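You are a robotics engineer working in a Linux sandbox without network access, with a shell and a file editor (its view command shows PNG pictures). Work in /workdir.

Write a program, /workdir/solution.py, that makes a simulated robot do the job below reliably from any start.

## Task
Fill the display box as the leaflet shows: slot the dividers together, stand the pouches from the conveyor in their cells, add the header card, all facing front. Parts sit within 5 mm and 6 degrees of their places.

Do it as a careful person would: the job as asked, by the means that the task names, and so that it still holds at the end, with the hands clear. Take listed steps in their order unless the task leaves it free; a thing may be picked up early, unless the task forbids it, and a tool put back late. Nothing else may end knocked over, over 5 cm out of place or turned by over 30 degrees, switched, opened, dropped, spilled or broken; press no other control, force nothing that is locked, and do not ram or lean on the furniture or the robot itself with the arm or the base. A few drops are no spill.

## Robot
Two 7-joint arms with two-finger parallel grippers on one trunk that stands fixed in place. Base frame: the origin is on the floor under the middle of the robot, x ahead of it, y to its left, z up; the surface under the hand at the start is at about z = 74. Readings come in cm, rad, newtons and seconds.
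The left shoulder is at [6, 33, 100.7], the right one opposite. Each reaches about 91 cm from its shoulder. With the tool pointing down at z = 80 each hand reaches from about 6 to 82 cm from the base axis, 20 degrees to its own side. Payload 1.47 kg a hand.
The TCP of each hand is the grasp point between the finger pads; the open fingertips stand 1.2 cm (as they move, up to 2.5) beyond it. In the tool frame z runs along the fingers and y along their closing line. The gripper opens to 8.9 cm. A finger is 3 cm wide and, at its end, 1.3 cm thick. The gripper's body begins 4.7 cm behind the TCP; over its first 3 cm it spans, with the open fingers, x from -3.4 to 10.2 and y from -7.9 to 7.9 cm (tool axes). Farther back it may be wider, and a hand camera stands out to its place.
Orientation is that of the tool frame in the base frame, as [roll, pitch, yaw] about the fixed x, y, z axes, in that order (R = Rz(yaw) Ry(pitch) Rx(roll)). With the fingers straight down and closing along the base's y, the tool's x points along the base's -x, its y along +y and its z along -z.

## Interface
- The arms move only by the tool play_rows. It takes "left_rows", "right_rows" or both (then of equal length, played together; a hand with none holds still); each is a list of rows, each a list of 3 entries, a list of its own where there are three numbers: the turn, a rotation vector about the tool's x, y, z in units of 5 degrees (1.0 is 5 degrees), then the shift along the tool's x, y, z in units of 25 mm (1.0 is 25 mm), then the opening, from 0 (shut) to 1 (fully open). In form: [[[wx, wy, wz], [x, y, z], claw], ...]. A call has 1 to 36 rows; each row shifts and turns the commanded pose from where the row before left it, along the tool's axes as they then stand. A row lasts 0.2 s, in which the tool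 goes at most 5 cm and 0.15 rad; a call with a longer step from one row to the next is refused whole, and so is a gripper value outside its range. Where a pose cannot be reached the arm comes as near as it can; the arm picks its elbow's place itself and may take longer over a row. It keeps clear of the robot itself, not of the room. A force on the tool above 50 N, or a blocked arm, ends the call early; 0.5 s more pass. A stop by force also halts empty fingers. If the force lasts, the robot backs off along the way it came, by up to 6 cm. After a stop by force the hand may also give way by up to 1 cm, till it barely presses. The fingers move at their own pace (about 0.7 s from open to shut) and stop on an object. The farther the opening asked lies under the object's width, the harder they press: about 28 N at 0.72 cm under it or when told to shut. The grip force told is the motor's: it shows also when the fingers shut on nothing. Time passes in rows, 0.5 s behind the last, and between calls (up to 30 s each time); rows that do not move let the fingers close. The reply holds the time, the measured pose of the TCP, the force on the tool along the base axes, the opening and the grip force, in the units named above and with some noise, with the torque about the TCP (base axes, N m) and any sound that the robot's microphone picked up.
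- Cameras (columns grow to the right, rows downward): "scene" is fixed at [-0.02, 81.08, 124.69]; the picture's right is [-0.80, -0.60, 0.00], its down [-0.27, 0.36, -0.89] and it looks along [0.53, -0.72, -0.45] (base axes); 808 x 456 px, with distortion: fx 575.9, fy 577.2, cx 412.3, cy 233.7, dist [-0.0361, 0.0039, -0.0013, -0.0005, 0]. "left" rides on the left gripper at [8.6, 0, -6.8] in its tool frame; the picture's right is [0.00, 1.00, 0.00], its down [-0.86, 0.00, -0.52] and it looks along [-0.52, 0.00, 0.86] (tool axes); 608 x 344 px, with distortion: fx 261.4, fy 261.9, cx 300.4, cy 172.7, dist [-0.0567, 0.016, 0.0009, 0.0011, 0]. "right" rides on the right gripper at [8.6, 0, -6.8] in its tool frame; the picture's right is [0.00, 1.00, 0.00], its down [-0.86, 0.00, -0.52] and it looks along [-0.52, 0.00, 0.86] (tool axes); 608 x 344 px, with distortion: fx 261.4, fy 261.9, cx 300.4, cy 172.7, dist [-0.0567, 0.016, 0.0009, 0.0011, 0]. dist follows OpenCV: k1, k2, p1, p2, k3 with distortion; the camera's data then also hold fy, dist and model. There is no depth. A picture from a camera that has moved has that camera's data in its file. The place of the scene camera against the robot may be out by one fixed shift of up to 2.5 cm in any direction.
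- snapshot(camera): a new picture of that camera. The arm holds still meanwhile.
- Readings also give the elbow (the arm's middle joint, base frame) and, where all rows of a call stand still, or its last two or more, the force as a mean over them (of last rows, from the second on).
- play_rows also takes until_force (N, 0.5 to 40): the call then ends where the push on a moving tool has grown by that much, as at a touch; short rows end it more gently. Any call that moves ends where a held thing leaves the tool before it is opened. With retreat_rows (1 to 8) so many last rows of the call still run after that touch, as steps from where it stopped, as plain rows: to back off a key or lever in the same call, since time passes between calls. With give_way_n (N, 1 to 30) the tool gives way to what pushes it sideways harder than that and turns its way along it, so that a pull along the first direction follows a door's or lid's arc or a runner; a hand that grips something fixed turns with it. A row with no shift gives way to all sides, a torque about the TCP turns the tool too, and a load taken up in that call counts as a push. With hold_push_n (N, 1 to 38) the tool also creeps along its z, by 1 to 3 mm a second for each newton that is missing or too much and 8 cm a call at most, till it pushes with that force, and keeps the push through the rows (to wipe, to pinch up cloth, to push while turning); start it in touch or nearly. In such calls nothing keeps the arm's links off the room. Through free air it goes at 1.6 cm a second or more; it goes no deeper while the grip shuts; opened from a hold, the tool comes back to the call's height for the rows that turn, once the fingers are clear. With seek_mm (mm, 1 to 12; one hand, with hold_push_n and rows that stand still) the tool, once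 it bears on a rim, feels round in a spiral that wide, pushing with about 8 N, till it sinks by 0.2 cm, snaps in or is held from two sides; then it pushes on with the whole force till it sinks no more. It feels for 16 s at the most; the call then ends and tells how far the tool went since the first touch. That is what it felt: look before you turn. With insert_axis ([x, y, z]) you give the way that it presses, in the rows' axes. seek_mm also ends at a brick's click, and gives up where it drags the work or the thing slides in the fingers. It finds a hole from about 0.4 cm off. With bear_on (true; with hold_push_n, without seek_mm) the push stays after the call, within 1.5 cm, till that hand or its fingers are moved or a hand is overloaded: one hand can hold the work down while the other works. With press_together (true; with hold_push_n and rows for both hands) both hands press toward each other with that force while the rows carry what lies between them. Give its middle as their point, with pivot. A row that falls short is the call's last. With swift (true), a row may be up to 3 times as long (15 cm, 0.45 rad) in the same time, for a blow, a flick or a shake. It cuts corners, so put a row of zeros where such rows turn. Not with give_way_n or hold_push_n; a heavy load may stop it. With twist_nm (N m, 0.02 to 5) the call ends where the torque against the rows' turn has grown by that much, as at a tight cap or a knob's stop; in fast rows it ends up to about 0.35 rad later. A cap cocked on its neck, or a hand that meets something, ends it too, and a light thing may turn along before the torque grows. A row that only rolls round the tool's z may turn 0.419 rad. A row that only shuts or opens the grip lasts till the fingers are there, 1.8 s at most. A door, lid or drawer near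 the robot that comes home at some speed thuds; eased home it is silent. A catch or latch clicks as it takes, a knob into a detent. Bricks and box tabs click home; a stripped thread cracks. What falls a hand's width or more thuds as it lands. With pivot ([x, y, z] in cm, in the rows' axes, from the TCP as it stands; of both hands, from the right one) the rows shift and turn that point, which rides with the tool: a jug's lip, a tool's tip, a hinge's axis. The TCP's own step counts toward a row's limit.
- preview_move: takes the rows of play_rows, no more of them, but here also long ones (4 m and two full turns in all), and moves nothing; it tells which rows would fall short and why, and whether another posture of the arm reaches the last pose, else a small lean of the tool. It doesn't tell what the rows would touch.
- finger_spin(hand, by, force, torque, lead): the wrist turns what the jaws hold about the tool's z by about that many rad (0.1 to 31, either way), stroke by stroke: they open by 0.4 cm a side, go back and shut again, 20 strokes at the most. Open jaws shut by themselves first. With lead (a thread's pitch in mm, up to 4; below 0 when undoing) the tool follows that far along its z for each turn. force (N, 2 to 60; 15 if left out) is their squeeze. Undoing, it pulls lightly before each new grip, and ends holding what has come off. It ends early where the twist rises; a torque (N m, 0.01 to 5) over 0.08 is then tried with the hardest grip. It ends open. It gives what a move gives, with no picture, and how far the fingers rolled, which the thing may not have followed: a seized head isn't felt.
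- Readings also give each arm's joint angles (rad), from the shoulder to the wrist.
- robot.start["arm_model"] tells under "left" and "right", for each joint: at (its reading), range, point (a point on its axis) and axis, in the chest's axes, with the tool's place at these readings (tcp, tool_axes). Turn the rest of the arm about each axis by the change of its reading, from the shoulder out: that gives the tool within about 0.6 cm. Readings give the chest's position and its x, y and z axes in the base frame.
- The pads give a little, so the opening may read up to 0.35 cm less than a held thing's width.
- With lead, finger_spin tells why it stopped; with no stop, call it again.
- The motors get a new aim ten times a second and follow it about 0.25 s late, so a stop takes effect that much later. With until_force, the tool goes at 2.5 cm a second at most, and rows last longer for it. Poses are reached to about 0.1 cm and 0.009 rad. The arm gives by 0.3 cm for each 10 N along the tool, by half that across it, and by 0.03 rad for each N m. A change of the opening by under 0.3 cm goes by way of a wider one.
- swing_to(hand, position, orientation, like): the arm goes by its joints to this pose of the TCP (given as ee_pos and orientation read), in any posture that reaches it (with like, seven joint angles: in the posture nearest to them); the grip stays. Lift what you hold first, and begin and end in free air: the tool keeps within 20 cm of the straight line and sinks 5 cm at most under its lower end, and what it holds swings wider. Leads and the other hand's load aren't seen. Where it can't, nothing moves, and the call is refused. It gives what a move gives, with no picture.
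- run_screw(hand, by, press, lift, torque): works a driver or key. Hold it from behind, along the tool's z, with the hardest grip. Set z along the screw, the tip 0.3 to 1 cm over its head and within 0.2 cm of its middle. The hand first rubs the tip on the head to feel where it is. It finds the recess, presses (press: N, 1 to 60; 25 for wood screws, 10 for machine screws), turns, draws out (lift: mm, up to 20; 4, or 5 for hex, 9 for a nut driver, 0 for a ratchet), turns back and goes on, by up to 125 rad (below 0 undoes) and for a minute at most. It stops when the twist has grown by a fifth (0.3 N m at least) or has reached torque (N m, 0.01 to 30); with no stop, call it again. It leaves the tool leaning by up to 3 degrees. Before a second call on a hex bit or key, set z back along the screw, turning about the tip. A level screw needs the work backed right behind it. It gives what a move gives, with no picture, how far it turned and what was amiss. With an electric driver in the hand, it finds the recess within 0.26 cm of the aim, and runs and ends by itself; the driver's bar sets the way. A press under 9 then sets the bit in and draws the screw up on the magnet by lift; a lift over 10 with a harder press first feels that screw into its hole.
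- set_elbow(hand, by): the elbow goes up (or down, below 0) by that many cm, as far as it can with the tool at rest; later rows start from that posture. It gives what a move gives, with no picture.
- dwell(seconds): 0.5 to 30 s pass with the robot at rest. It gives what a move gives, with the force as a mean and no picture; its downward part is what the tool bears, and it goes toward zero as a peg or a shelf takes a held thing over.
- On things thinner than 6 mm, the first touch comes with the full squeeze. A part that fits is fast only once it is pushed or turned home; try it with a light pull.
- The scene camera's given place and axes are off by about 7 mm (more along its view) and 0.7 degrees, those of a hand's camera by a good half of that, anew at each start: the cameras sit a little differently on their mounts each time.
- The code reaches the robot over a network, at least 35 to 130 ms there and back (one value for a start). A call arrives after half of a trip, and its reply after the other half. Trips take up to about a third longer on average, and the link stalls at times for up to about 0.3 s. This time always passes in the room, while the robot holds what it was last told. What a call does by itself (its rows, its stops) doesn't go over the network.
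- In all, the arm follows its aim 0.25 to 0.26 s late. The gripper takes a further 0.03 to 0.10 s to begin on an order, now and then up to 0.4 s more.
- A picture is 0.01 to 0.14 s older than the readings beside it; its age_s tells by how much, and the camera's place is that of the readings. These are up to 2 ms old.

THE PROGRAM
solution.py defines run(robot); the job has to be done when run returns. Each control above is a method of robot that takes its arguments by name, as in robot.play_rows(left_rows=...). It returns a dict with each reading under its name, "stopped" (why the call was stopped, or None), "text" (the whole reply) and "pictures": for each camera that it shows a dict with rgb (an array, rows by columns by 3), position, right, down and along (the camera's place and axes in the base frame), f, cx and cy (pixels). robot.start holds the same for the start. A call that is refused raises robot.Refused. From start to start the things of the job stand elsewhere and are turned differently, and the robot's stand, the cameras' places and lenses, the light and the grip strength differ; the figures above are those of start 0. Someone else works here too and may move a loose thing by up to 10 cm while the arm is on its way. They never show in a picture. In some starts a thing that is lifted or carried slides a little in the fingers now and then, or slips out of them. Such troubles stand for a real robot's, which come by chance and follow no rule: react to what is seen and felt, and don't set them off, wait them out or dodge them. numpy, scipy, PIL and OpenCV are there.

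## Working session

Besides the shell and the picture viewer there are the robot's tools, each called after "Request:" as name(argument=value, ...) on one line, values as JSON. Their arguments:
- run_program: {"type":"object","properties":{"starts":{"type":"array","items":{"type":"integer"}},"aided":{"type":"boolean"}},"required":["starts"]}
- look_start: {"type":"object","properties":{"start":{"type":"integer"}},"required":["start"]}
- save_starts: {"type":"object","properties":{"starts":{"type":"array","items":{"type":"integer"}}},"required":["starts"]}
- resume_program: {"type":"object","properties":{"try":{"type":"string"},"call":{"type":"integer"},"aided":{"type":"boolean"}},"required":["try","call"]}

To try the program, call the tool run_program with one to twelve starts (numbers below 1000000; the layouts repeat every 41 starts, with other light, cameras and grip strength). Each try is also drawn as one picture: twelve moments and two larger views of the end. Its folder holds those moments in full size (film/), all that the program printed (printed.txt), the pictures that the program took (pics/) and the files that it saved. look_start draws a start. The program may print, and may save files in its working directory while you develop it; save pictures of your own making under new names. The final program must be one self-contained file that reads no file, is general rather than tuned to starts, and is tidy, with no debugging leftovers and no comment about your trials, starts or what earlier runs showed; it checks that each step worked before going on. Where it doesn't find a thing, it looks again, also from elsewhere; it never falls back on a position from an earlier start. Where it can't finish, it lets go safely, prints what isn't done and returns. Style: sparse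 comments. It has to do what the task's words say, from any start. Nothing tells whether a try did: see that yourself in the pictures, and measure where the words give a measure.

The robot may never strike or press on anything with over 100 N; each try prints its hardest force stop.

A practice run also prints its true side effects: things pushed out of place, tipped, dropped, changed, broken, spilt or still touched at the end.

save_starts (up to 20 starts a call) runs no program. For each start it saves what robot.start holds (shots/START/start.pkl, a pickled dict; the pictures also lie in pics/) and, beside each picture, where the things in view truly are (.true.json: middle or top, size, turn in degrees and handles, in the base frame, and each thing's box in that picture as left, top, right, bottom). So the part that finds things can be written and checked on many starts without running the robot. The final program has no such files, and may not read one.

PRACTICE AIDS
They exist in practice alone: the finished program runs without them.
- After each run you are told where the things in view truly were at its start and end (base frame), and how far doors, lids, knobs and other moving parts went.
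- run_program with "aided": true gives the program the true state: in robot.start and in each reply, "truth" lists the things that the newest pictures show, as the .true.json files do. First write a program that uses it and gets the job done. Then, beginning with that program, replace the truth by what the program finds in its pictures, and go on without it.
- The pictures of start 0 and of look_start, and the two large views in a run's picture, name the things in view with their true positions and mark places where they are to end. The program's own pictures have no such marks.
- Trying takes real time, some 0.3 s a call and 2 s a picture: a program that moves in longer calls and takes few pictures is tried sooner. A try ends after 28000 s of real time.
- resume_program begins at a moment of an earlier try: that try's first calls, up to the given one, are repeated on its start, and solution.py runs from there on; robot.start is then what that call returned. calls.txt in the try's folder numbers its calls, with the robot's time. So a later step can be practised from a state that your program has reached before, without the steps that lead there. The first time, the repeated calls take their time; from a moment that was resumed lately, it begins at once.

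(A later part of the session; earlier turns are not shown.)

```bash
cd /workdir && cat src/g_job.py dev/hook.py
```

```text
Plan = collections.namedtuple("Plan", "arm grasp goal coming going")


class Job(Workplace):
    def assign(self):
        """Gives each part its place in the box's frame, and the order of the leaflet."""
        def across(thing):
            return self.box.local(thing.p)

        longs, shorts = (sorted(self.cards[k:k + 2], key=lambda t: across(t)[0]) for k in (0, 2))
        for k, sign in enumerate((1, -1)):
            longs[k].place = np.array([sign * ROW_PITCH / 2, 0, FLOOR + 2.75]), EYE3
            shorts[k].place = np.array([0, sign * COLUMN_PITCH / 2, FLOOR + 2.75]), turn("z", 90)
        rows = [[], [], []]
        for column, flavour in enumerate(FLAVOURS):
            same = sorted((t for t in self.pouches if flavour in t.colours), key=lambda t: -across(t)[1])
            for row, pouch in enumerate(same):
                pouch.place = np.array([(1 - row) * ROW_PITCH, (1 - column) * COLUMN_PITCH, FLOOR + 5.5]), EYE3
                rows[row].append(pouch)
        header = self.cards[4]
        header.place = np.array([BACK_FACE - 0.25, 0, FLOOR + 9]), EYE3
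        return longs + shorts + [t for row in rows for t in sorted(row, key=lambda t: abs(across(t)[1]))] + [header]

    def goals(self, thing):
        """The part's place in the base frame; a divider may go either way round."""
        p, R = self.box.world(thing.place[0]), self.box.R @ thing.place[1]
        return [(p, R), (p, R @ turn("z", 180))] if "divider" in thing.kind else [(p, R)]

    def in_place(self, thing, within):
        return any(np.linalg.norm(thing.p - p) < within and angle_between(thing.R, R) < 11 * within for p, R in self.goals(thing))

    def plans(self, thing, start, grasps, goals, rise, costs=0.0):
        """Ways to move the part from start to one of the goals, the easiest first."""
        fixed = Blocks.joined(t.solid() for t in self.others(thing))
        p, R = (np.array(column) for column in zip(*goals))
        options = []
        for arm, grasp in itertools.product(self.arms, grasps):
            cost = grasp.cost + grasp.effort(arm, *start, 3) + 0.5 * (arm is not self.arm)
            coming = grasp.fitting(arm, *start, fixed) if np.isfinite(cost) else []
            if coming:
                swing = np.abs(grasp.pose(arm, p, R) - grasp.pose(arm, *start))[:, 3:].sum(1)
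                cost = cost + costs + grasp.effort(arm, p, R, rise) + 0.003 * swing
                options += [(cost[k], arm, grasp, goals[k], coming[0]) for k in np.flatnonzero(np.isfinite(cost))]
        for _, arm, grasp, goal, coming in sorted(options, key=lambda option: option[0])[:400]:
            going = grasp.fitting(arm, *goal, fixed)
            if going:
                yield Plan(arm, grasp, goal, coming, max(going[-1], min(going[0], grasp.width + 1.9)))

    def direct_plan(self, thing, start):
        return next(self.plans(thing, start, top_pinches(thing), self.goals(thing), self.entry(thing)[0][0][2] + 2), None)

    def free_spots(self, pouch):
        """Poses on the belt or the table where the pouch could stand, and how hard it is to get it from there to its cell."""
        n = 900
        belt = self.rng.random(n) < 0.5
        xy = self.rng.uniform([-7, -55], [8, 48], (n, 2))
        xy[belt, 0] = self.rng.uniform(-1.5, 1.5, belt.sum()) + BELT_MIDDLE
        p, R = self.box.world(np.c_[xy, pouch.half[2] + BELT_TOP * belt]), turn("z", self.rng.uniform(0, 360, n))
        fixed = Blocks.joined(t.solid() for t in self.others(pouch))
        free = pouch.blocks.placed(p + 2 * UP, R).gaps(fixed).reshape(n, -1).min(1) > 1.9
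        p, R = p[free], R[free]
        onward = [grasp.cost + grasp.effort(arm, p, R, 3) + grasp.effort(arm, *self.goals(pouch)[0], 9)
                  for arm in self.arms for grasp in top_pinches(pouch)]
        return list(zip(p, R)), np.min(onward, axis=0) + 0.06 * np.linalg.norm(p - pouch.p, axis=1)

    def standing_plan(self, pouch):
        """A way to stand the pouch where it can be taken to its cell from."""
        spots, costs = self.free_spots(pouch)
        plans = self.plans(pouch, (pouch.p, pouch.R), top_pinches(pouch) + seam_clamps(), spots, 3, costs)
        return next((plan for plan in itertools.islice(plans, 40) if self.direct_plan(pouch, plan.goal)), None)

    def take(self, thing, pictures, plan):
        """Comes up to the part, looks once more and grips it."""
        arm, grasp = plan.arm, plan.grasp
        self.use(arm)
        arm.opening = plan.coming
        planned = grasp.pose(arm, thing.p, thing.R)
        if not self.travel(arm, backed(planned, 4)):
            return False
        before, close = (thing.p, thing.R), self.snap(arm)
        if thing in self.strayed or not self.confirm(thing, pictures + [close], 0.5 * (thing.play if self.is_upright(thing) else ANYHOW)):
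            thing.p, thing.R = before
            return False
        pose = grasp.pose(arm, thing.p, thing.R)
        if np.abs(pose - planned)[:3].max() > 1.2 or not arm.move(backed(pose, 3), pose, step=0.6, until_force=5):
            arm.move(backed(arm.aim, 3))
            return False
        arm.settle(pose, 0.12)
        if not -0.8 < arm.grip(0) - grasp.width < 0.9 or arm.read("width") < 0.1:
            self.let_go(arm, plan.coming)
            return False
        p, R = arm.frame()
        offset = (thing.p - p) @ R
        offset[1] = -(grasp.p @ grasp.R)[1]
        arm.load, arm.hold = thing, (offset, grasp.R.T)
        return True

    def let_go(self, arm, opening):
        arm.load = None
        arm.grip(opening)
        arm.move(backed(arm.aim, 4.5), step=1.5)

    def follow_load(self, arm):
        p, R = arm.frame()
        arm.load.p, arm.load.R = p + R @ arm.hold[0], R @ arm.hold[1]

    def holding_at(self, arm, p, R):
        """The tool's pose that has its load at this pose."""
        tool = R @ arm.hold[1].T
        return arm.poses(p - tool @ arm.hold[0], tool)

    def carry(self, arm, goal):
        """Lifts the load clear and takes it to the goal, low over what is beneath."""
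        def toll(p):
            x, _, z = np.moveaxis(self.box.local(p - tool_above), -1, 0)
            return 1 + 0.25 * np.maximum(z - BELT_TOP * (x > 15), 0)

        thing = arm.load
        self.follow_load(arm)
        tool_above = arm.frame()[0] - [*thing.p[:2], thing.world(thing.hull)[:, 2].min()]
        load, obstacles = thing.blocks.placed(*arm.hold), self.obstacles(arm, thing)
        lifts = np.array([raised(arm.aim, h) for h in np.arange(1.5, 12, 0.5)])
        room = np.minimum(clearance(load, lifts, obstacles), MARGIN) - 0.1 * np.arange(len(lifts)) / 2
        lifted = lifts[room.argmax()]
        corners = Router(arm, lifted, goal, Blocks.joined([hand_blocks(float(arm.read("width"))), load]), obstacles, toll).corners()
        return corners is not None and arm.move(lifted, step=1) and arm.move(*corners, step=2.5)

    def lower(self, arm, seat, steps, force):
        """Down to the seat by way of these offsets, steering as it goes. Gives the height at which it was stopped."""
        for offset in steps:
            step = 0.15 if offset[2] < 0.5 else 0.5
            if not arm.move(seat + np.r_[self.box.R @ offset, 0, 0, 0], step=step, until_force=force):
                break
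        return arm.measured()[2] - seat[2]

    def entry(self, thing):
        """The way into the place, as offsets in the box's frame, and the force that ends it."""
        if thing.kind == "pouch":
            return [(0, 0, z) for z in (7, 5.8, 3.5, 1.3, -0.6)], 3
        if thing.kind == "header card":
            return [(-0.5, 0, 8.6), (-0.5, 0, 7.2), (-0.4, 0, 6.3), (0.25, 0, 6.1), (0.22, 0, 4), (0.05, 0, 1.5), (0, 0, -0.5)], 8
        return [(0, 0, z) for z in (7, 6.2, 5.4, 4.6, 3.8, 1.2, -0.5)], 10

    def check_hold(self, arm, picture):
        """Measures how a pouch has slid in the fingers."""
        pouch, (p, R) = arm.load, arm.frame()
        pinched = arm.read("width") < 2
        slack = [0.04, 0.2, 0.15, 1.0, 0.7, 0.7] if pinched else [0.3, 0.05, 0.3, 1.5, 4.0, 1.5]
        refine(pouch, [picture], self.others(pouch), slack, pivot=pouch.local(p + 1.6 * R[:, 2]))
        arm.hold = (pouch.p - p) @ R, R.T @ pouch.R

    def insert(self, arm, goal):
        """Takes the load to its place and lowers it in; where it catches on the way in, tries a little to the side."""
        thing, (steps, force) = arm.load, self.entry(arm.load)
        way = min(range(len(self.goals(thing))), key=lambda k: angle_between(self.goals(thing)[k][1], goal[1]))
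        if not self.carry(arm, self.holding_at(arm, goal[0] + self.box.R @ steps[0], goal[1])):
            return False
        for attempt, nudge in enumerate([(0, 0), (0, 0), (0, 0.15), (0, -0.15), (0.15, 0), (-0.15, 0), (0, 0.3), (0, -0.3)]):
            if attempt < 2:
                self.follow_load(arm)
                picture = self.snap(arm)
                self.fit_box([picture], [0.04, 0.04, 0.002, 0.002, 0.002, 0.1], reaches=(3, 2.5))
                if thing.kind == "pouch":
                    self.check_hold(arm, picture)
            p, R = self.goals(thing)[way]
            seat = self.holding_at(arm, p + R @ [*nudge, 0], R)
            hover = seat + np.r_[self.box.R @ steps[0], 0, 0, 0]
            arm.settle(hover)
            height = self.lower(arm, seat, steps[1:], force)
            if arm.has_lost() or height < 1.5:
                return not arm.has_lost()
            arm.move(np.r_[arm.aim[:2], hover[2], arm.aim[3:]], hover, step=1)
        return False

    def stand(self, arm, goal):
        """Takes the load to a free spot and lowers it till it touches."""
        if not self.carry(arm, self.holding_at(arm, goal[0] + 2 * UP, goal[1])):
            return False
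        if arm.load.kind == "pouch":
            self.follow_load(arm)
            self.check_hold(arm, self.snap(arm))
        seat = self.holding_at(arm, *goal)
        arm.settle(raised(seat, 2), 0.2)
        return self.lower(arm, seat, [(0, 0, 0.8), (0, 0, -1)], 3) < 1.5 and not arm.has_lost()

    def press_home(self, arm, thing):
        """Presses on a divider's top edge with shut fingers; true if the edge is as low as it should be."""
        touch = np.r_[self.goals(thing)[0][0] + (thing.half[2] + finger_tip(0)) * UP, arm.aim[3], 0, 0]
        arm.opening = 0
        arm.move(np.r_[touch[:2], arm.aim[2], touch[3:]])
        height = self.lower(arm, touch, [(0, 0, 1.6), (0, 0, 0.6), (0, 0, -0.8)], 8)
        arm.move(raised(touch, max(height, 0) + 3), step=1.5)
        return abs(height) < 0.3

    def bring(self, thing, plan, put):
        """Has put take the gripped part to the plan's goal, or else puts it back. Gives where it was left, if known."""
        arm, origin = plan.arm, (thing.p, thing.R)
        left_at = plan.goal if put(arm, plan.goal) else None
        if left_at is None and not arm.has_lost() and self.stand(arm, origin):
            left_at = origin
        if left_at is None and not arm.has_lost():
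            raise Stuck(f"a {thing.name} can't be put down")
        self.follow_load(arm)
        if left_at is None:
            left_at = next((spot for spot in (plan.goal, origin) if np.linalg.norm((spot[0] - thing.p)[:2]) < 1.5), None)
        self.let_go(arm, plan.going)
        if left_at is not None:
            thing.p, thing.R = left_at
        return left_at

    def fit(self, thing):
        """Gets one part into its place, whatever it takes on the way."""
        pictures = self.locate(thing)
        for attempt in range(10):
            if self.in_place(thing, 0.33 + 0.01 * attempt):
                return
            while self.strayed:
                self.locate(self.strayed[0])
            plan, put = self.direct_plan(thing, (thing.p, thing.R)), self.insert
            if plan is None and thing.kind == "pouch":
                plan, put = self.standing_plan(thing), self.stand
            if plan is None:
                raise Stuck(f"a {thing.name} can't be reached")
            if not self.take(thing, pictures, plan):
                pictures = self.locate(thing)
                continue
            left_at = self.bring(thing, plan, put)
            if left_at is plan.goal and "divider" in thing.kind:
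                if self.press_home(plan.arm, thing):
                    return
                left_at = None
            pictures = self.hunt(thing, []) if left_at is None else self.locate(thing, [self.snap(plan.arm)])
        raise Stuck(f"a {thing.name} won't go into its place")

    def run(self):
        self.survey()
        for thing in self.assign():
            self.fit(thing)
            thing.done = True
        self.park(self.arm)


def run(robot):
    job = Job(robot)
    try:
        job.run()
    except Stuck as trouble:
        print("Stopped:", trouble)


# ---- development logging ----
import pickle, time as _time, traceback
np.set_printoptions(precision=2, suppress=True, linewidth=200)
class _Spy:
    def __init__(s, robot):
        s.r = robot; s.start = robot.start; s.Refused = robot.Refused; s.truth = []; s.t = 0; s.n = 0; s.np = 0; s.hooks = []
        s.note(robot.start)
    def note(s, r):
        s.truth = r.get('truth', s.truth); s.t = r.get('time', s.t)
    def __getattr__(s, k):
        def f(**kw):
            r = getattr(s.r, k)(**kw); s.n += 1; s.note(r)
            ex = [x for x in r['text'].split('\n') if x.startswith('heard')]
            if ex: _log('HEARD', ex)
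            if k == 'snapshot':
                c = kw['camera']; shot = dict(r['pictures'][c]); rgb = shot.pop('rgb'); s.np += 1
                j = _S['job']; a = j.arms[c == 'right']
                cv2.imwrite(f'p{s.np:03d}.png', rgb[:, :, ::-1])
                pickle.dump(dict(shot=shot, truth=r.get('truth'), hand=c, mount=a.mount.copy(), frame=a.frame(), width=float(a.read('width')), call=s.n,
                                 other=j.arms[c == 'left'].solid().__dict__, things=[(t.name, t.p, t.R) for t in [j.box] + j.cards + j.pouches]), open(f'p{s.np:03d}.pkl', 'wb'))
            if k == 'set_elbow': _log('elbow', kw, r[kw['hand'] + '_elbow'])
            return r
        return f
_S = {}
def _log(*a):
    r = _S['robot']; print(f'{r.t:6.1f} c{r.n} p{r.np}', *a)
_NAMES = {'long divider': 'long', 'short divider': 'short', 'header card': 'header', 'pouch': 'mini pouch', 'box': 'display box'}
def _true(t):
    c = [u for u in _S['robot'].truth if _NAMES[t.kind] in u['name']]
    if t.p is None or not c: return None
    p = t.p + ([.4, 0, 3.7] if t.kind == 'box' else 0)
    return min(c, key=lambda u: np.linalg.norm(p - u['centre'])), p
def _cmp(t):
    if t.p is None: return f'{t.name} None'
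    yaw = np.degrees(np.arctan2(t.R[1, 1], t.R[0, 1])) - 180; tilt = np.degrees(np.arccos(np.clip(t.R[2, 2], -1, 1)))
    b = _S['job'].box
    s = f'{t.name} at {b.local(t.p).round(1) if t is not b else t.p} y{wrap(yaw):.0f} t{tilt:.0f}'
    r = _true(t)
    if r: u, p = r; s += f" ERR {p - u['centre']} dy{wrap(yaw - u['yaw']):.0f} T{u['tilt']}"
    return s
def _wrap(cls, name, after):
    f = getattr(cls, name)
    def g(self, *a, **k):
        t0 = _time.process_time(); r = f(self, *a, **k); s = after(self, r, *a, **k)
        if s is not None: _log(name, s, f'[{_time.process_time() - t0:.1f}s]')
        return r
    setattr(cls, name, g)
def _play(a, r, poses, **k):
    j = np.degrees(a.read('joint angles')); sp, ro, be = a.posture(a.aim)
    if not r and not ('until_force' in k and a.last['stopped']) or (abs(a.roll() - ro) > 25 and abs(a.roll()) > 140):
        return f"{a.name} {'ok' if r else 'FAIL'} {a.last['stopped']} want {poses[-1]} off {a.measured() - poses[-1]} spare {sp:.1f} roll {a.roll():.0f}/{ro:.0f} bend {j[5]:.0f}/{be:.0f}"
_wrap(Arm, 'play', _play)
_wrap(Workplace, 'fit_box', lambda j, r, P, s, **k: f"{r:.2f} {_cmp(j.box)} yaw {np.degrees(np.arctan2(j.box.R[1,0],j.box.R[0,0])):.2f}" + (f" {j.arms[0].mount} {j.arms[1].mount} doubt {j.box.doubt}" if 'mounts' in k else '') if len(P) > 1 else None)
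_wrap(Workplace, 'find_delivered', lambda j, r, t, P: _cmp(t))
_wrap(Workplace, 'confirm', lambda j, r, t, P, *a: None if r else f'NO {_cmp(t)} {np.round(agreement(t, P, j.others(t)), 2)}')
_wrap(Workplace, 'locate', lambda j, r, t, *a: f'{_cmp(t)} doubt {t.doubt[[0,1,4,5]]}')
_wrap(Workplace, 'search', lambda j, r, t, *a: ' | '.join(f'{s:.0f} {j.box.local(p).round(1)} t{np.degrees(np.arccos(R[2,2])):.0f}' for s, p, R in r[:3]) + f' TRUE {[(u["centre"],u["yaw"],u["tilt"]) for u in _S["robot"].truth if _NAMES[t.kind] in u["name"] and (u["tilt"] > 3 or u["centre"][2] < 79.7)]}')
_wrap(Workplace, 'pin_down', lambda j, r, t, *a: f'{r} {_cmp(t)}')
_wrap(Workplace, 'travel', lambda j, r, a, g: None if r else f'NO {a.name} {a.aim} -> {g}')
_wrap(Workplace, 'look', lambda j, r, t, *a: None if r else f'NO {t.name}')
_wrap(Job, 'standing_plan', lambda j, r, t: f'{r and (r.arm.name, r.grasp.pose(r.arm, t.p, t.R), r.grasp.pose(r.arm, *r.goal), r.grasp.p)}')
_wrap(Job, 'take', lambda j, r, t, P, p: f"{r} {p.arm.name} {p.arm.aim[3:].round()} {_cmp(t)} w{p.arm.read('width')} {[t.name for t in j.strayed] or ''}")
def _held(j, a):
    j.follow_load(a); return f"{_cmp(a.load)} w{a.read('width')}"
_wrap(Job, 'carry', lambda j, r, a, g: f'{r} {_held(j, a)}')
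_wrap(Job, 'lower', lambda j, r, a, *x: f"{r:.2f} F{a.read('wrist_force')} " + (_held(j, a) if a.load else ''))
_wrap(Arm, 'grip', lambda a, r, w: (_S.update(gt=_S['robot'].t, gp=a.aim.copy()) if w == 0 else None))
def _slip(a, r):
    if r and _S.get('said') != _S['gt']:
        _S['said'] = _S['gt']; return f"SLIP {a.load.name} after {_S['robot'].t - _S['gt']:.1f} s, moved {(a.measured() - _S['gp'])[:3]}"
_wrap(Arm, 'has_lost', _slip)
_wrap(Router, 'corners', lambda r, c: f'{[_S["job"].box.local(p[:3]).round().tolist() for p in [r.ends[0]] + c]}'.replace('.0', '') if c and r.arm.load and _S.get('routes') else None if c else f'NONE {r.ends} {r.room} {r.strain}')
_Job_init = Job.__init__
def _init(self, robot):
    _S['job'] = self; _Job_init(self, robot)
Job.__init__ = _init
_run = run
def run(robot):
    _S['robot'] = _Spy(robot)
    try:
        _run(_S['robot'])
    except Exception:
        traceback.print_exc(file=__import__('sys').stdout)
    _log('END cpu', round(_time.process_time()))
    print(' ' * 2500)
```

```bash
cd /workdir && cat dev/mock.py dev/data.py dev/show.py dev/brief.sh dev/joint.py dev/t8.py dev/t7.py; ls runs; df -h . | tail -1
```

```text
# mock.py start [drop spec: name@n:x,y,z,yaw,tilt ...]   crude stand-in for the simulator
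import os,sys,pickle,json,glob,copy
os.environ['OMP_NUM_THREADS']='1'; os.environ['OPENBLAS_NUM_THREADS']='1'
exec(open('/workdir/dev/lib.py').read())
os.makedirs('/tmp/mk%d'%os.getpid(),exist_ok=True); os.chdir('/tmp/mk%d'%os.getpid())
exec(open('/workdir/dev/hook.py').read())
RGB={'card':(150,115,85),'teal':(20,130,145),'yellow':(215,160,25),'red':(190,40,35),'grey':(150,150,152),'white':(225,225,225),'dark':(45,45,45)}
def box_quads(B,col,step=2.5):
    out=[]
    for c,h,A in zip(B.centre,B.half,B.axes):
        for k in range(3):
            i,j=(k+1)%3,(k+2)%3; ni,nj=(int(min(np.ceil(2*h[a]/step),12)) for a in (i,j))
            for s in (-1,1):
                for a in range(ni):
                    for b in range(nj):
                        q=np.zeros((4,3)); q[:,k]=s*h[k]; q[:,i]=(np.array([a,a+1,a+1,a])/ni*2-1)*h[i]; q[:,j]=(np.array([b,b,b+1,b+1])/nj*2-1)*h[j]
                        out.append((c+q@A.T,col(q.mean(0),k,s) if callable(col) else col,s*A[:,k]))
    return out
def mesh(t):
    if t.kind=='pouch':
        Q=[]; A=np.sin(np.linspace(-1,1,11)*np.pi/2); Z=[-5.5,-4,-3,-2,-.5,1,2.2,3.4,4.25,5.5]
        for s in (-1,1):
            for a,b in zip(A,A[1:]):
                for z,w in zip(Z,Z[1:]):
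                    q=np.array([pouch_skin(s,a,z),pouch_skin(s,b,z),pouch_skin(s,b,w),pouch_skin(s,a,w)]); m=q.mean(0)
                    blank=m[2]>4.25 or (np.hypot(m[1]/1.7,(m[2]+.5)/1.45)<1 if s<0 else abs(m[1])<2.45 and -4<m[2]<3.4)
                    Q.append((q,'white' if blank else t.colours[0],s*unit(np.cross(q[1]-q[0],q[3]-q[0]))))
        Q+=[(np.array([pouch_skin(-1,a,-5.5),pouch_skin(-1,b,-5.5),pouch_skin(1,b,-5.5),pouch_skin(1,a,-5.5)]),t.colours[0],-UP) for a,b in zip(A,A[1:])]
    elif t.kind=='header card':
        Q=[q for q in box_quads(t.blocks,'card') if q[2][0]>-.5]
        for y,c in zip((8.2,0,-8.2),FLAVOURS):
            for z0,z1,col in((-9,-3.7,'white'),(-3.7,5.15,c),(5.15,9,'white')): Q+=[q for q in box_quads(Blocks.spanning((-.15,.15,y-4.1,y+4.1,z0,z1)),col) if q[2][0]<-.5]
    elif t.kind=='bench': Q=box_quads(Blocks(t.blocks.centre[2:],t.blocks.half[2:],t.blocks.axes[2:]),'grey',2)
    else: Q=box_quads(t.blocks,'card',1.6)
    return np.array([q[0] for q in Q]),np.array([RGB[q[1]] for q in Q],float),np.array([q[2] for q in Q])
class Mock:
    class Refused(Exception): pass
    def __init__(s,n,drops):
        s.start=pickle.load(open(f'/workdir/shots/{n%41}/start.pkl','rb')); T=truth_at(n%41); s.t=0; s.drops=drops; s.grips={}
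        b=[t for t in T if t['name']=='display box'][0]['centre']; O=np.array([b[0]-.4,b[1],74.]); s.O=O
        s.box=make_box(); s.box.p=O; s.bench=make_fixtures()[0]; s.bench.p=O; s.W=[]
        for k,p in [('long divider',(-5.5,30.5,3.55)),('long divider',(0,30.5,3.55)),('short divider',(-3,-27,3.55)),('short divider',(3,-27,3.55))]:
            t=make_divider(k); t.p=O+p; s.W.append(t)
        t=make_header(); t.p=O+(5.9,30.5,9.8); t.R=turn('y',2.5); s.W.append(t)
        P=[t for t in T if t['name']=='mini pouch']; assert len(P)==9,len(P)
        for u,f in zip(P,np.random.default_rng(n).permutation(FLAVOURS*3)):
            t=make_pouch(str(f)); t.p=np.array(u['centre']); t.R=turn('z',u['yaw']+90); s.W.append(t)
        for t in s.W+[s.box,s.bench]: t.mesh=mesh(t)
        s.arms={h:Arm(s,h) for h in ('left','right')}; s.st={h:dict(p=a.frame()[0],R=a.frame()[1],w=8.9,held=None,roll=a.roll()) for h,a in s.arms.items()}
        s.cam={h:(a.camera,a.frame()[1].T@np.array([s.start['pictures'][h][k] for k in('right','down','along')]).T) for h,a in s.arms.items()}
        s.start=dict(s.start,pictures={h:s.snapshot(h)['pictures'][h] for h in s.arms})
    def truth(s): return [dict(name=_NAMES[t.kind],centre=(t.p+([.4,0,3.7] if t is s.box else 0)).round(2).tolist(),yaw=round(np.degrees(np.arctan2(t.R[1,1],t.R[0,1]))-180),tilt=round(np.degrees(np.arccos(min(t.R[2,2],1))))) for t in s.W+[s.box]]
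    def snapshot(s,camera):
        st=s.st[camera]; A=st['R']@s.cam[camera][1]; shot=dict(s.start['pictures'][camera],position=st['p']+st['R']@s.cam[camera][0],right=A[:,0],down=A[:,1],along=A[:,2])
        pic=Picture(shot,np.zeros(6),None); im=np.full((344*2,608*2,3),170,np.uint8); eye=pic.frame()[0]
        M=[(t.world(t.mesh[0]),t.mesh[1],t.mesh[2]@t.R.T) for t in s.W+[s.box,s.bench]]
        F=box_quads(finger_blocks(st['w']).placed(st['p'],st['R']),'dark'); M.append((np.array([q[0] for q in F]),np.full((len(F),3),45.),np.array([q[2] for q in F])))
        Q,C,N=(np.concatenate(c) for c in zip(*M)); m=Q.mean(1); d=np.linalg.norm(m-eye,axis=1); ok=(((eye-m)*N).sum(1)>0)&(((Q-eye)@A[:,2]).min(1)>.45*d)
        U=np.round(((pic.project(Q)+.5)*2-.5)*16).astype(np.int32); C=C*(.8+.2*N[:,2:]+.08*N[:,:1])
        for k in np.argsort(-d):
            if ok[k]: cv2.fillConvexPoly(im,U[k],C[k].tolist(),cv2.LINE_8,4)
        shot['rgb']=cv2.resize(im,(608,344),interpolation=cv2.INTER_AREA); return dict(pictures={camera:shot},text='',truth=s.truth())
    def reply(s,stopped=None):
        r=dict(stopped=stopped,text='',time=s.t,truth=s.truth())
        for h,st in s.st.items():
            a=s.arms[h]; r.update({h+'_ee_pos':st['p'].copy(),h+'_orientation':Rot.from_matrix(st['R']).as_euler('xyz'),h+'_width':st['w'],h+'_wrist_force':[0,0,0],h+'_elbow':[0,0,130],h+'_gripper_force':0,
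                h+'_joint angles':[0]*6+[np.radians(st['roll'])*a.side]})
        return r
    def level(s,p):
        x,y,_=p-s.O; return 74+(BELT_TOP if 12.3<x<23.7 else FLOOR if abs(x)<8 and abs(y)<12 else .8 if abs(x)<7 and 21<abs(y)<37 else 0)
    def play_rows(s,until_force=None,**k):
        (h,rows),=k.items(); h=h[:-5]; st=s.st[h]; a=s.arms[h]; assert 1<=len(rows)<=36; s.t+=.5
        for w,v,c in rows:
            assert np.linalg.norm(w)*5<=8.6 and np.linalg.norm(v)*2.5<=5 and 0<=c<=1,(w,v,c)
            st['p']=st['p']+st['R']@np.array(v)*2.5; st['R']=st['R']@spun(np.array(w)*5); s.t+=.2; t=st['held']
            P=a.poses(st['p'],st['R']); ro=a.posture(P)[1]; st['roll']+=wrap(ro-st['roll'])
            if abs(st['roll'])>168 or a.posture(P)[0]<0: print('!! UNREACHABLE',P,st['roll'],a.posture(P))
            if t and c*8.9>st['w']: st['held']=t=None
            if not t:
                st['w']=c*8.9
                for u in s.W if c==0 else []:
                    pad=Blocks.spanning((-1.5,1.5,-.5,.5,-1,finger_tip(0)-.3)).placed(st['p'],st['R']); y=abs(u.R.T@st['R'][:,1])
                    if pad.gaps(u.solid())[0]<0 and y.max()>.97 and not (until_force or np.any(v) and np.abs(v).max()>.01):
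                        st.update(held=u,rel=((u.p-st['p'])@st['R'],st['R'].T@u.R),w=.3 if y[0]>.9 else 6.6 if u.kind=='pouch' else 5.4,t0=s.t); s.grips[u.kind]=s.grips.get(u.kind,0)+1; break
            else:
                t.p,t.R=st['p']+st['R']@st['rel'][0],st['R']@st['rel'][1]; D=s.drops.get((t.kind.split()[0],s.grips[t.kind]))
                if D and s.t-st['t0']>3.5:
                    t.R=turn('z',D[3])@turn('y',D[4])@turn('x',D[5] if len(D)>5 else 0); t.p=s.O+[D[0],D[1],D[2]-(t.hull@t.R[2]).min()]; st.update(held=None,w=0); return s.reply('the held thing left the tool')
                sink=s.level(t.p)-t.world(t.hull)[:,2].min()
                if until_force and sink>0: st['p'][2]+=sink; t.p[2]+=sink; return s.reply('force')
            others=[u for u in s.W+[s.box,s.bench] if u is not st['held']]
            if c==0 and not st['held'] and until_force and finger_blocks(0).placed(st['p'],st['R']).gaps(Blocks.joined(u.solid() for u in others)).min()<0: return s.reply('force')
            for u in others:
                g=Blocks.joined([hand_blocks(st['w']).placed(st['p'],st['R'])]+([t.solid()] if t and not until_force else [])).gaps(u.solid()).min()
                if g<-.25 and not (u is s.bench and t): print('!! HIT',u.name,round(g,2),P.round(1),t and t.name)
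        return s.reply()
    def set_elbow(s,**k): return s.reply()
    def dwell(s,seconds): s.t+=seconds; return s.reply()
drops={(a.split('@')[0],int(a.split('@')[1].split(':')[0])):list(map(float,a.split(':')[1].split(','))) for a in sys.argv[2:] if '@' in a}
R_=Mock(int(sys.argv[1]),drops)
if 'survey' not in sys.argv:
    def _survey(j):
        j.box.p=R_.O.copy(); j.unsurveyed=Blocks.spanning(); left=list(R_.W)
        for f in j.fixtures: f.p=j.box.p
        for t in j.cards+j.pouches:
            u=[u for u in left if u.name==t.name][0]; left.remove(u); t.p,t.R=u.p.copy(),u.R.copy()
    Workplace.survey=_survey
_S['routes']='routes' in sys.argv; print(os.getcwd()); run(R_)
exec(open('/workdir/dev/lib.py').read())
import functools
@functools.lru_cache(None)
def run_dir(run): return glob.glob(f'/workdir/runs/{run}*')[0]
def npics(run): return len(glob.glob(run_dir(run)+'/p[0-9]*.pkl'))
def true_world(p):
    """believed things, moved to the truth where the truth lists them"""
    W,F=world_of(p.d); T=p.d['truth'] or []
    for t in W: t.true=False
    for t in W[6:]:
        if t.p is None: continue
        c=[u for u in T if u['name']=='mini pouch' and np.linalg.norm(t.p-u['centre'])<1.2 and u['tilt']==0 and abs(t.p[2]-u['centre'][2])<.3]
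        if c: t.p=np.array(c[0]['centre'])-[0,0,.05*(c[0]['centre'][2]==79.9)]; t.R=turn('z',c[0]['yaw']+90); t.true=True
    return W,F
def aimed(p,W):
    """pouches near the picture's middle, with the cosine of the view to their face"""
    eye=p.frame()[0]; out=[]
    for t in W[6:]:
        if t.true and p.holds(p.project(t.world(t.hull)),2).all() and np.linalg.norm(eye-t.p)<40: out.append(t)
    return out
# show.py run scale cols k[:later] ...   overlays the believed poses (as of picture 'later', default the next one)
exec(open('/workdir/dev/lib.py').read())
run,sc,cols=sys.argv[1],float(sys.argv[2]),int(sys.argv[3]); ims=[]
for a in sys.argv[4:]:
    k,*l=map(int,a.split(':')); 
    try: d=run_pic(run,l[0] if l else k+1).d
    except Exception: d=run_pic(run,k).d
    p=run_pic(run,k); 
    if d['hand']==p.d['hand']: p.mount=d['mount']
    W,F=world_of(d); im=draw(p,W,W+F,sc); cv2.putText(im,a,(4,16),0,.6,(0,255,255),2); ims.append(im)
ims+=[ims[0]*0]*(-len(ims)%cols)
cv2.imwrite('/tmp/m.png',np.vstack([np.hstack(ims[i:i+cols]) for i in range(0,len(ims),cols)]))
#!/bin/bash
# brief.sh run: only the unusual lines
for r in /workdir/runs/$1*; do echo "== $(basename $r)"; grep -v '^ *$' $r/printed.txt | grep -v ' lower \| carry True\| locate \|take True\|find_delivered\| elbow \|fit_box\|left the tool' | cut -c1-${2:-220} | tail -${3:-25}; done
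exec(open('/workdir/dev/data.py').read())
from scipy.optimize import least_squares
from scipy.sparse import lil_matrix
runs=sys.argv[1:]; V=[]; M0=[]
for ri,run in enumerate(runs):
    m={}
    for k in range(npics(run),0,-1):
        d=pickle.load(open(f'{run_dir(run)}/p{k:03d}.pkl','rb')); m.setdefault(d['hand'],None)
        if k>=14 and m[d['hand']] is None: m[d['hand']]=d['mount']
        if m[d['hand']] is None: m[d['hand']]=d['mount']
    M0.append(np.r_[m['left'],m['right'],0,0,0,2.5,0]); W17=run_pic(run,17).d; T0=truth_at(int(run.split('start')[1])%41)
    for k in range(1,npics(run)+1):
        p=run_pic(run,k,m)
        if p.d['width']<8: continue
        if k<17: p.d['things']=W17['things']
        W,F=true_world(p)
        def add(t,kind,p0,R0):
            l,n,tg,f=edge_matches(t,p,[u for u in W+F if u is not t and u.p is not None],4)
            if f.sum()>25:
                q=p.rays(tg[f][::max(1,f.sum()//50)])@p.frame()[1]; V.append((kind,ri,p.d['hand']=='right',p0,R0,*p.given,q[:,:2]/q[:,2:]*261))
        for t in aimed(p,W): add(t,'pouch',t.p,t.R)
        if k<17: add(W[0],'box',np.array([u['centre'] for u in T0 if u['name']=='display box'][0])-[.4,0,3.7],EYE3)
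        h=[u for u in T0 if 'header' in u['name']][0]
        if k<19 and W[5].local(p.frame()[0])[0]<-4 and np.linalg.norm(W[5].p-p.frame()[0])<45: add(W[5],'header',np.array(h['centre']),EYE3)
print({k:sum(v[0]==k for v in V) for k in('pouch','box','header')})
Z=np.array([-5.5,-3.5,-1.5,.5,2.5,4.0]); a=np.sin(np.linspace(-1,1,13)*np.pi/2)
def body(x):
    b,w,e0,e1,top,bot=x[:6],x[6:12],x[12],x[13],x[14],x[15]; z=Z.copy(); z[0]=bot; z[-1]=top
    return np.array([[s*b[i]*max(1-c*c,0)**(e0 if i==0 else e1),c*w[i],z[i]] for s in(-1,1) for c in a for i in range(6)])
s0=np.array([1.7,1.72,1.52,1.13,.6,.2, 2.97,3.08,3.19,3.3,3.4,3.5, .8,.8,4.1,-5.5,0, -7.18,7.98,12.78,5.85,7.3,7.7,0, -3.7,5.15,12.3,4.1]); n0=len(s0)
x0=np.r_[s0,np.concatenate(M0)]
prior=np.r_[np.full(15,4.),float(os.environ.get('BOT',4)),np.full(n0-16,4.),np.tile([1]*12+[40,40,10,1,30],len(runs))]
def dist(B,eye,A,tg):
    q=(B-eye)@A; u=q[:,:2]/np.maximum(q[:,2:],.5)*261; h=u[cv2.convexHull(u.astype(np.float32),returnPoints=False)[:,0]]
    e=np.roll(h,-1,0)-h; n=unit(e[:,::-1]*[1,-1]+1e-12); return ((tg@n.T)-(h*n).sum(1)).max(1)
def res(x):
    B=body(x); out=[]; b=x[17:24]; h=x[24:28]
    BX=[cuboid(b[0],b[1],-b[2],b[2],b[6],b[3]),cuboid(b[5],b[1],-b[2],b[2],b[6],b[4])]
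    H=[cuboid(-.15,-.15,u,v,h[0],h[1]) for u,v in((h[3],h[2]),(-h[3],h[3]),(-h[2],-h[3]))]
    X=x[n0:].reshape(-1,17); S=[[spun(m[3:6]),spun(m[9:12]),turn('z',m[14]),turn('y',m[15])] for m in X]
    for kind,ri,right,p,R,gp,gR,tg in V:
        m=X[ri]; eye=gp+gR@m[6*right:6*right+3]; A=gR@S[ri][int(right)]
        if kind=='pouch': r=dist(B@R.T+p,eye,A,tg)
        elif kind=='box': r=np.min([dist(c@S[ri][2].T+p+[m[12],m[13],0],eye,A,tg) for c in BX],0)*2
        else: r=np.array([dist(c@S[ri][3].T+p+[m[16],0,0],eye,A,tg) for c in H]); r=r[abs(r).argmin(0),np.arange(len(tg))]
        out.append(r-x[16])
    return np.r_[np.concatenate(out),(x-x0)*prior]
N=sum(len(v[-1]) for v in V); Sp=lil_matrix((N+len(x0),len(x0)),dtype=int); i=0
for v in V:
    n=len(v[-1]); c=list({'pouch':range(17),'box':range(16,24),'header':[16,24,25,26,27]}[v[0]])+list(n0+17*v[1]+np.r_[6*v[2]+np.arange(6),12:17]); Sp[i:i+n,c]=1; i+=n
Sp[N+np.arange(len(x0)),np.arange(len(x0))]=1
from scipy.optimize._numdiff import approx_derivative,group_columns
Sp=Sp.tocsr(); G=group_columns(Sp); x=x0.copy()
for it in range(10):
    r=res(x); J=approx_derivative(res,x,method='2-point',abs_step=1e-3,sparsity=(Sp,G)).toarray(); w=1/(1+(r/.8)**2); w[N:]=1
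    x=x-np.linalg.solve(J.T@(w[:,None]*J),J.T@(w*r))
r=res(x); kinds=np.concatenate([[v[0]]*len(v[-1]) for v in V])
print('pouch',x[:16],'blur',x[16].round(2)); print('box',x[17:24],'header',x[24:28]); print((x-x0)[n0:].reshape(-1,17)); print({k:np.median(abs(r[:N][kinds==k])).round(2) for k in('pouch','box','header')})
exec(open('/workdir/dev/data.py').read())
# residuals of the pouch outline at the true pose, by part of the outline
rows=[]
for run in sys.argv[1:]:
    for k in range(17,npics(run)+1):
        p=run_pic(run,k)
        if p.d['width']<8: continue
        W,F=true_world(p)
        for t in aimed(p,W):
            l,n,tg,f=edge_matches(t,p,[u for u in W+F if u is not t and u.p is not None],3)
            r=((tg-p.project(t.world(l)))*n).sum(1); e=t.local(p.frame()[0]); d=np.linalg.norm(e)
            for a,b,c in zip(l[f],r[f],n[f]): rows.append([*a,b,d,*unit(e),FLAVOURS.index(t.colours[0]),t.p[2]>82])
A=np.array(rows); np.save('/tmp/res.npy',A); x,y,z,r,d=A.T[:5]; cm=r*d/261
def st(name,m): print(f'{name:22s} n{m.sum():6d} px {np.median(r[m]):5.2f} cm {np.median(cm[m]):5.2f} mad {np.median(abs(r[m]-np.median(r[m]))):.2f}',' by colour',[round(np.median(r[m&(A[:,8]==c)]),2) for c in range(3)],'near/far',round(np.median(r[m&(d<25)]),2),round(np.median(r[m&(d>30)]),2))
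st('top',(z>4.2)&(abs(y)<3))
for lo,hi in((0,1),(1,2),(2,2.8)): st(f'bottom |y| {lo}-{hi}',(z<-5.4)&(abs(y)>=lo)&(abs(y)<hi))
for lo,hi in((-5.3,-4),(-4,-2),(-2,0),(0,2),(2,4)): st(f'seam z {lo}..{hi}',(z>lo)&(z<hi)&(abs(x)<.05))
for lo,hi in((-5.3,-2),(-2,1),(1,4)): st(f'belly z {lo}..{hi}',(z>lo)&(z<hi)&(abs(x)>.1))
import sys
s=open('/workdir/dev/mock.py').read(); exec(s[:s.index("_S['routes']")])
_S['robot']=_Spy(R_); j=Job(_S['robot']); j.survey(); j.assign()
t=j.pouches[0]; rng=np.random.default_rng(1); n=ok=0
fixed=Blocks.joined(u.solid() for u in j.others(t))
while n<25:
    t.R=turn('z',rng.uniform(0,360))@turn('y',rng.choice([-99,99])); x,y=rng.uniform([-6,-50],[22,48]); t.p=R_.O+[x,y,6*(x>12.3)-(t.hull@t.R[2]).min()]
    if t.blocks.placed(t.p+[0,0,1],t.R).gaps(fixed).min()<0.05 or 12<x<14: continue
    n+=1; takes=[(a,g) for a in j.arms for g in seam_clamps() if np.isfinite(g.effort(a,t.p,t.R,3)) and g.fitting(a,t.p,t.R,fixed)]
    _log0=_log; _log=lambda *a:0; p=j.standing_plan(t); _log=_log0
    print(j.box.local(t.p).round(),'top',t.R[:2,2].round(1),len(takes),'theta',sorted({round(np.degrees(np.arccos(-g.R[2,2]))) for a,g in takes}),p and (p.arm.name,p.grasp.pose(p.arm,t.p,t.R)[3:5].round(),p.grasp.pose(p.arm,*p.goal)[3:5].round(),j.box.local(p.goal[0]).round()))
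004_start0
005_start0
006_start0
007_start0
008_start0
008_start1
008_start2
008_start3
009_start10
009_start11
009_start4
009_start5
009_start6
009_start7
009_start8
009_start9
010_start0
011_start0
012_start0
012_start4
013_start0
013_start4
013_start6
013_start7
014_start7
/dev/vda        252G  2.0G   80G   3% /
```

```bash
cd /workdir && cat dev/lib.py dev/t9.py; ls runs/013_start4 | head -5; ls runs/013_start4/pics | head -3; for r in runs/013*; do ls $r/p*.pkl | wc -l; done; cp -r src /tmp/src_ctx3; mkdir -p old && cp -r src old/src_ctx3
```

```text
import os
os.environ['OMP_NUM_THREADS']='1'; os.environ['OPENBLAS_NUM_THREADS']='1'
import pickle,glob,json,time,sys
exec(''.join(open(f).read()+'\n\n' for f in sorted(glob.glob('/workdir/src/[a-z]_*.py'))))
np.set_printoptions(precision=2,suppress=True,linewidth=170)
def tool_of(shot):
    A=np.array([shot['right'],shot['down'],shot['along']]).T
    C=np.array([[0,1,0],[-.857,0,-.515],[-.515,0,.857]]).T
    R=A@C.T; return np.array(shot['position'])-R@[8.6,0,-6.8],R
def pic_of(shot,mount,opening=8.9):
    p=Picture(shot,mount,finger_blocks(opening).placed(*tool_of(shot))); p.rgb=shot['rgb']; return p
def load_pic(f,mount,opening=8.9): return pic_of(list(pickle.load(open(f,'rb'))['pictures'].values())[0],mount,opening)
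def truth_at(s):
    th={}
    for c in ['scene','left','right']:
        for t in json.load(open(f'/workdir/shots/{s}/pics/000_{c}.true.json'))['things']: th[(t['name'],tuple(t['centre']))]=t
    return list(th.values())
def yaw_of(R): return np.degrees(np.arctan2(R[1,0],R[0,0]))
def draw(pic,things,others=(),scale=2):
    im=cv2.resize(np.clip(pic.image[:,:,::-1],0,255).astype(np.uint8),None,fx=scale,fy=scale,interpolation=cv2.INTER_CUBIC)
    for t in things:
        if t.p is None: continue
        l,n,tg,f=edge_matches(t,pic,[o for o in others if o is not t and o.p is not None],2.5)
        for u,ok in zip(pic.project(t.world(l)),f): cv2.circle(im,tuple(((u+.5)*scale).astype(int).tolist()),1,(0,255,0) if ok else (255,0,255),-1)
    return im
def world_of(d):
    W=[make_box()]+[make_divider(k) for k in ("long divider","short divider") for _ in range(2)]+[make_header()]+[make_pouch(f) for f in FLAVOURS for _ in range(3)]
    for t,(n,p,R) in zip(W,d['things']): t.p,t.R=p,R
    F=make_fixtures()
    for f in F: f.p,f.R=W[0].p,W[0].R
    return W,F
def run_pic(run,k,mount=None):
    run=glob.glob(f'/workdir/runs/{run}*')[0]; d=pickle.load(open(f'{run}/p{k:03d}.pkl','rb'))
    shot=dict(d['shot'],rgb=cv2.imread(f'{run}/p{k:03d}.png')[:,:,::-1].copy())
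    p=Picture(shot,d['mount'] if mount is None else mount[d['hand']],Blocks.joined([finger_blocks(d['width']).placed(*d['frame']),Blocks(**d['other'])])); p.d=d
    return p
exec(open('/workdir/dev/data.py').read())
ims=[]
for run,k in [('013_start7',55),('013_start7',57),('013_start7',81),('013_start7',105),('013_start4',47),('013_start6',65)]:
    p=run_pic(run,k); W,F=true_world(p); c=aimed(p,W)
    if not c: continue
    t=min(c,key=lambda t:np.linalg.norm(t.p-p.frame()[0])); l,n,tg,f=edge_matches(t,p,[u for u in W+F if u is not t and u.p is not None],4)
    u0=p.project(t.p)-65; u0=np.clip(u0,0,p.size-130).astype(int); S=4
    im=cv2.resize(np.clip(p.image[u0[1]:u0[1]+130,u0[0]:u0[0]+130,::-1],0,255).astype(np.uint8),None,fx=S,fy=S,interpolation=cv2.INTER_CUBIC)
    for a,b,ok in zip(p.project(t.world(l)),tg,f):
        cv2.circle(im,tuple(((a-u0+.5)*S).astype(int).tolist()),1,(255,0,255),-1)
        if ok: cv2.circle(im,tuple(((b-u0+.5)*S).astype(int).tolist()),1,(0,255,0),-1)
    ims.append(im)
ims+=[ims[0]*0]*(6-len(ims)); cv2.imwrite('/tmp/m.png',np.vstack([np.hstack(ims[:3]),np.hstack(ims[3:])]))
calls.txt
film
film.png
p001.pkl
p001.png
000_left.json
000_left.png
000_right.json
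31
65
83
128
```

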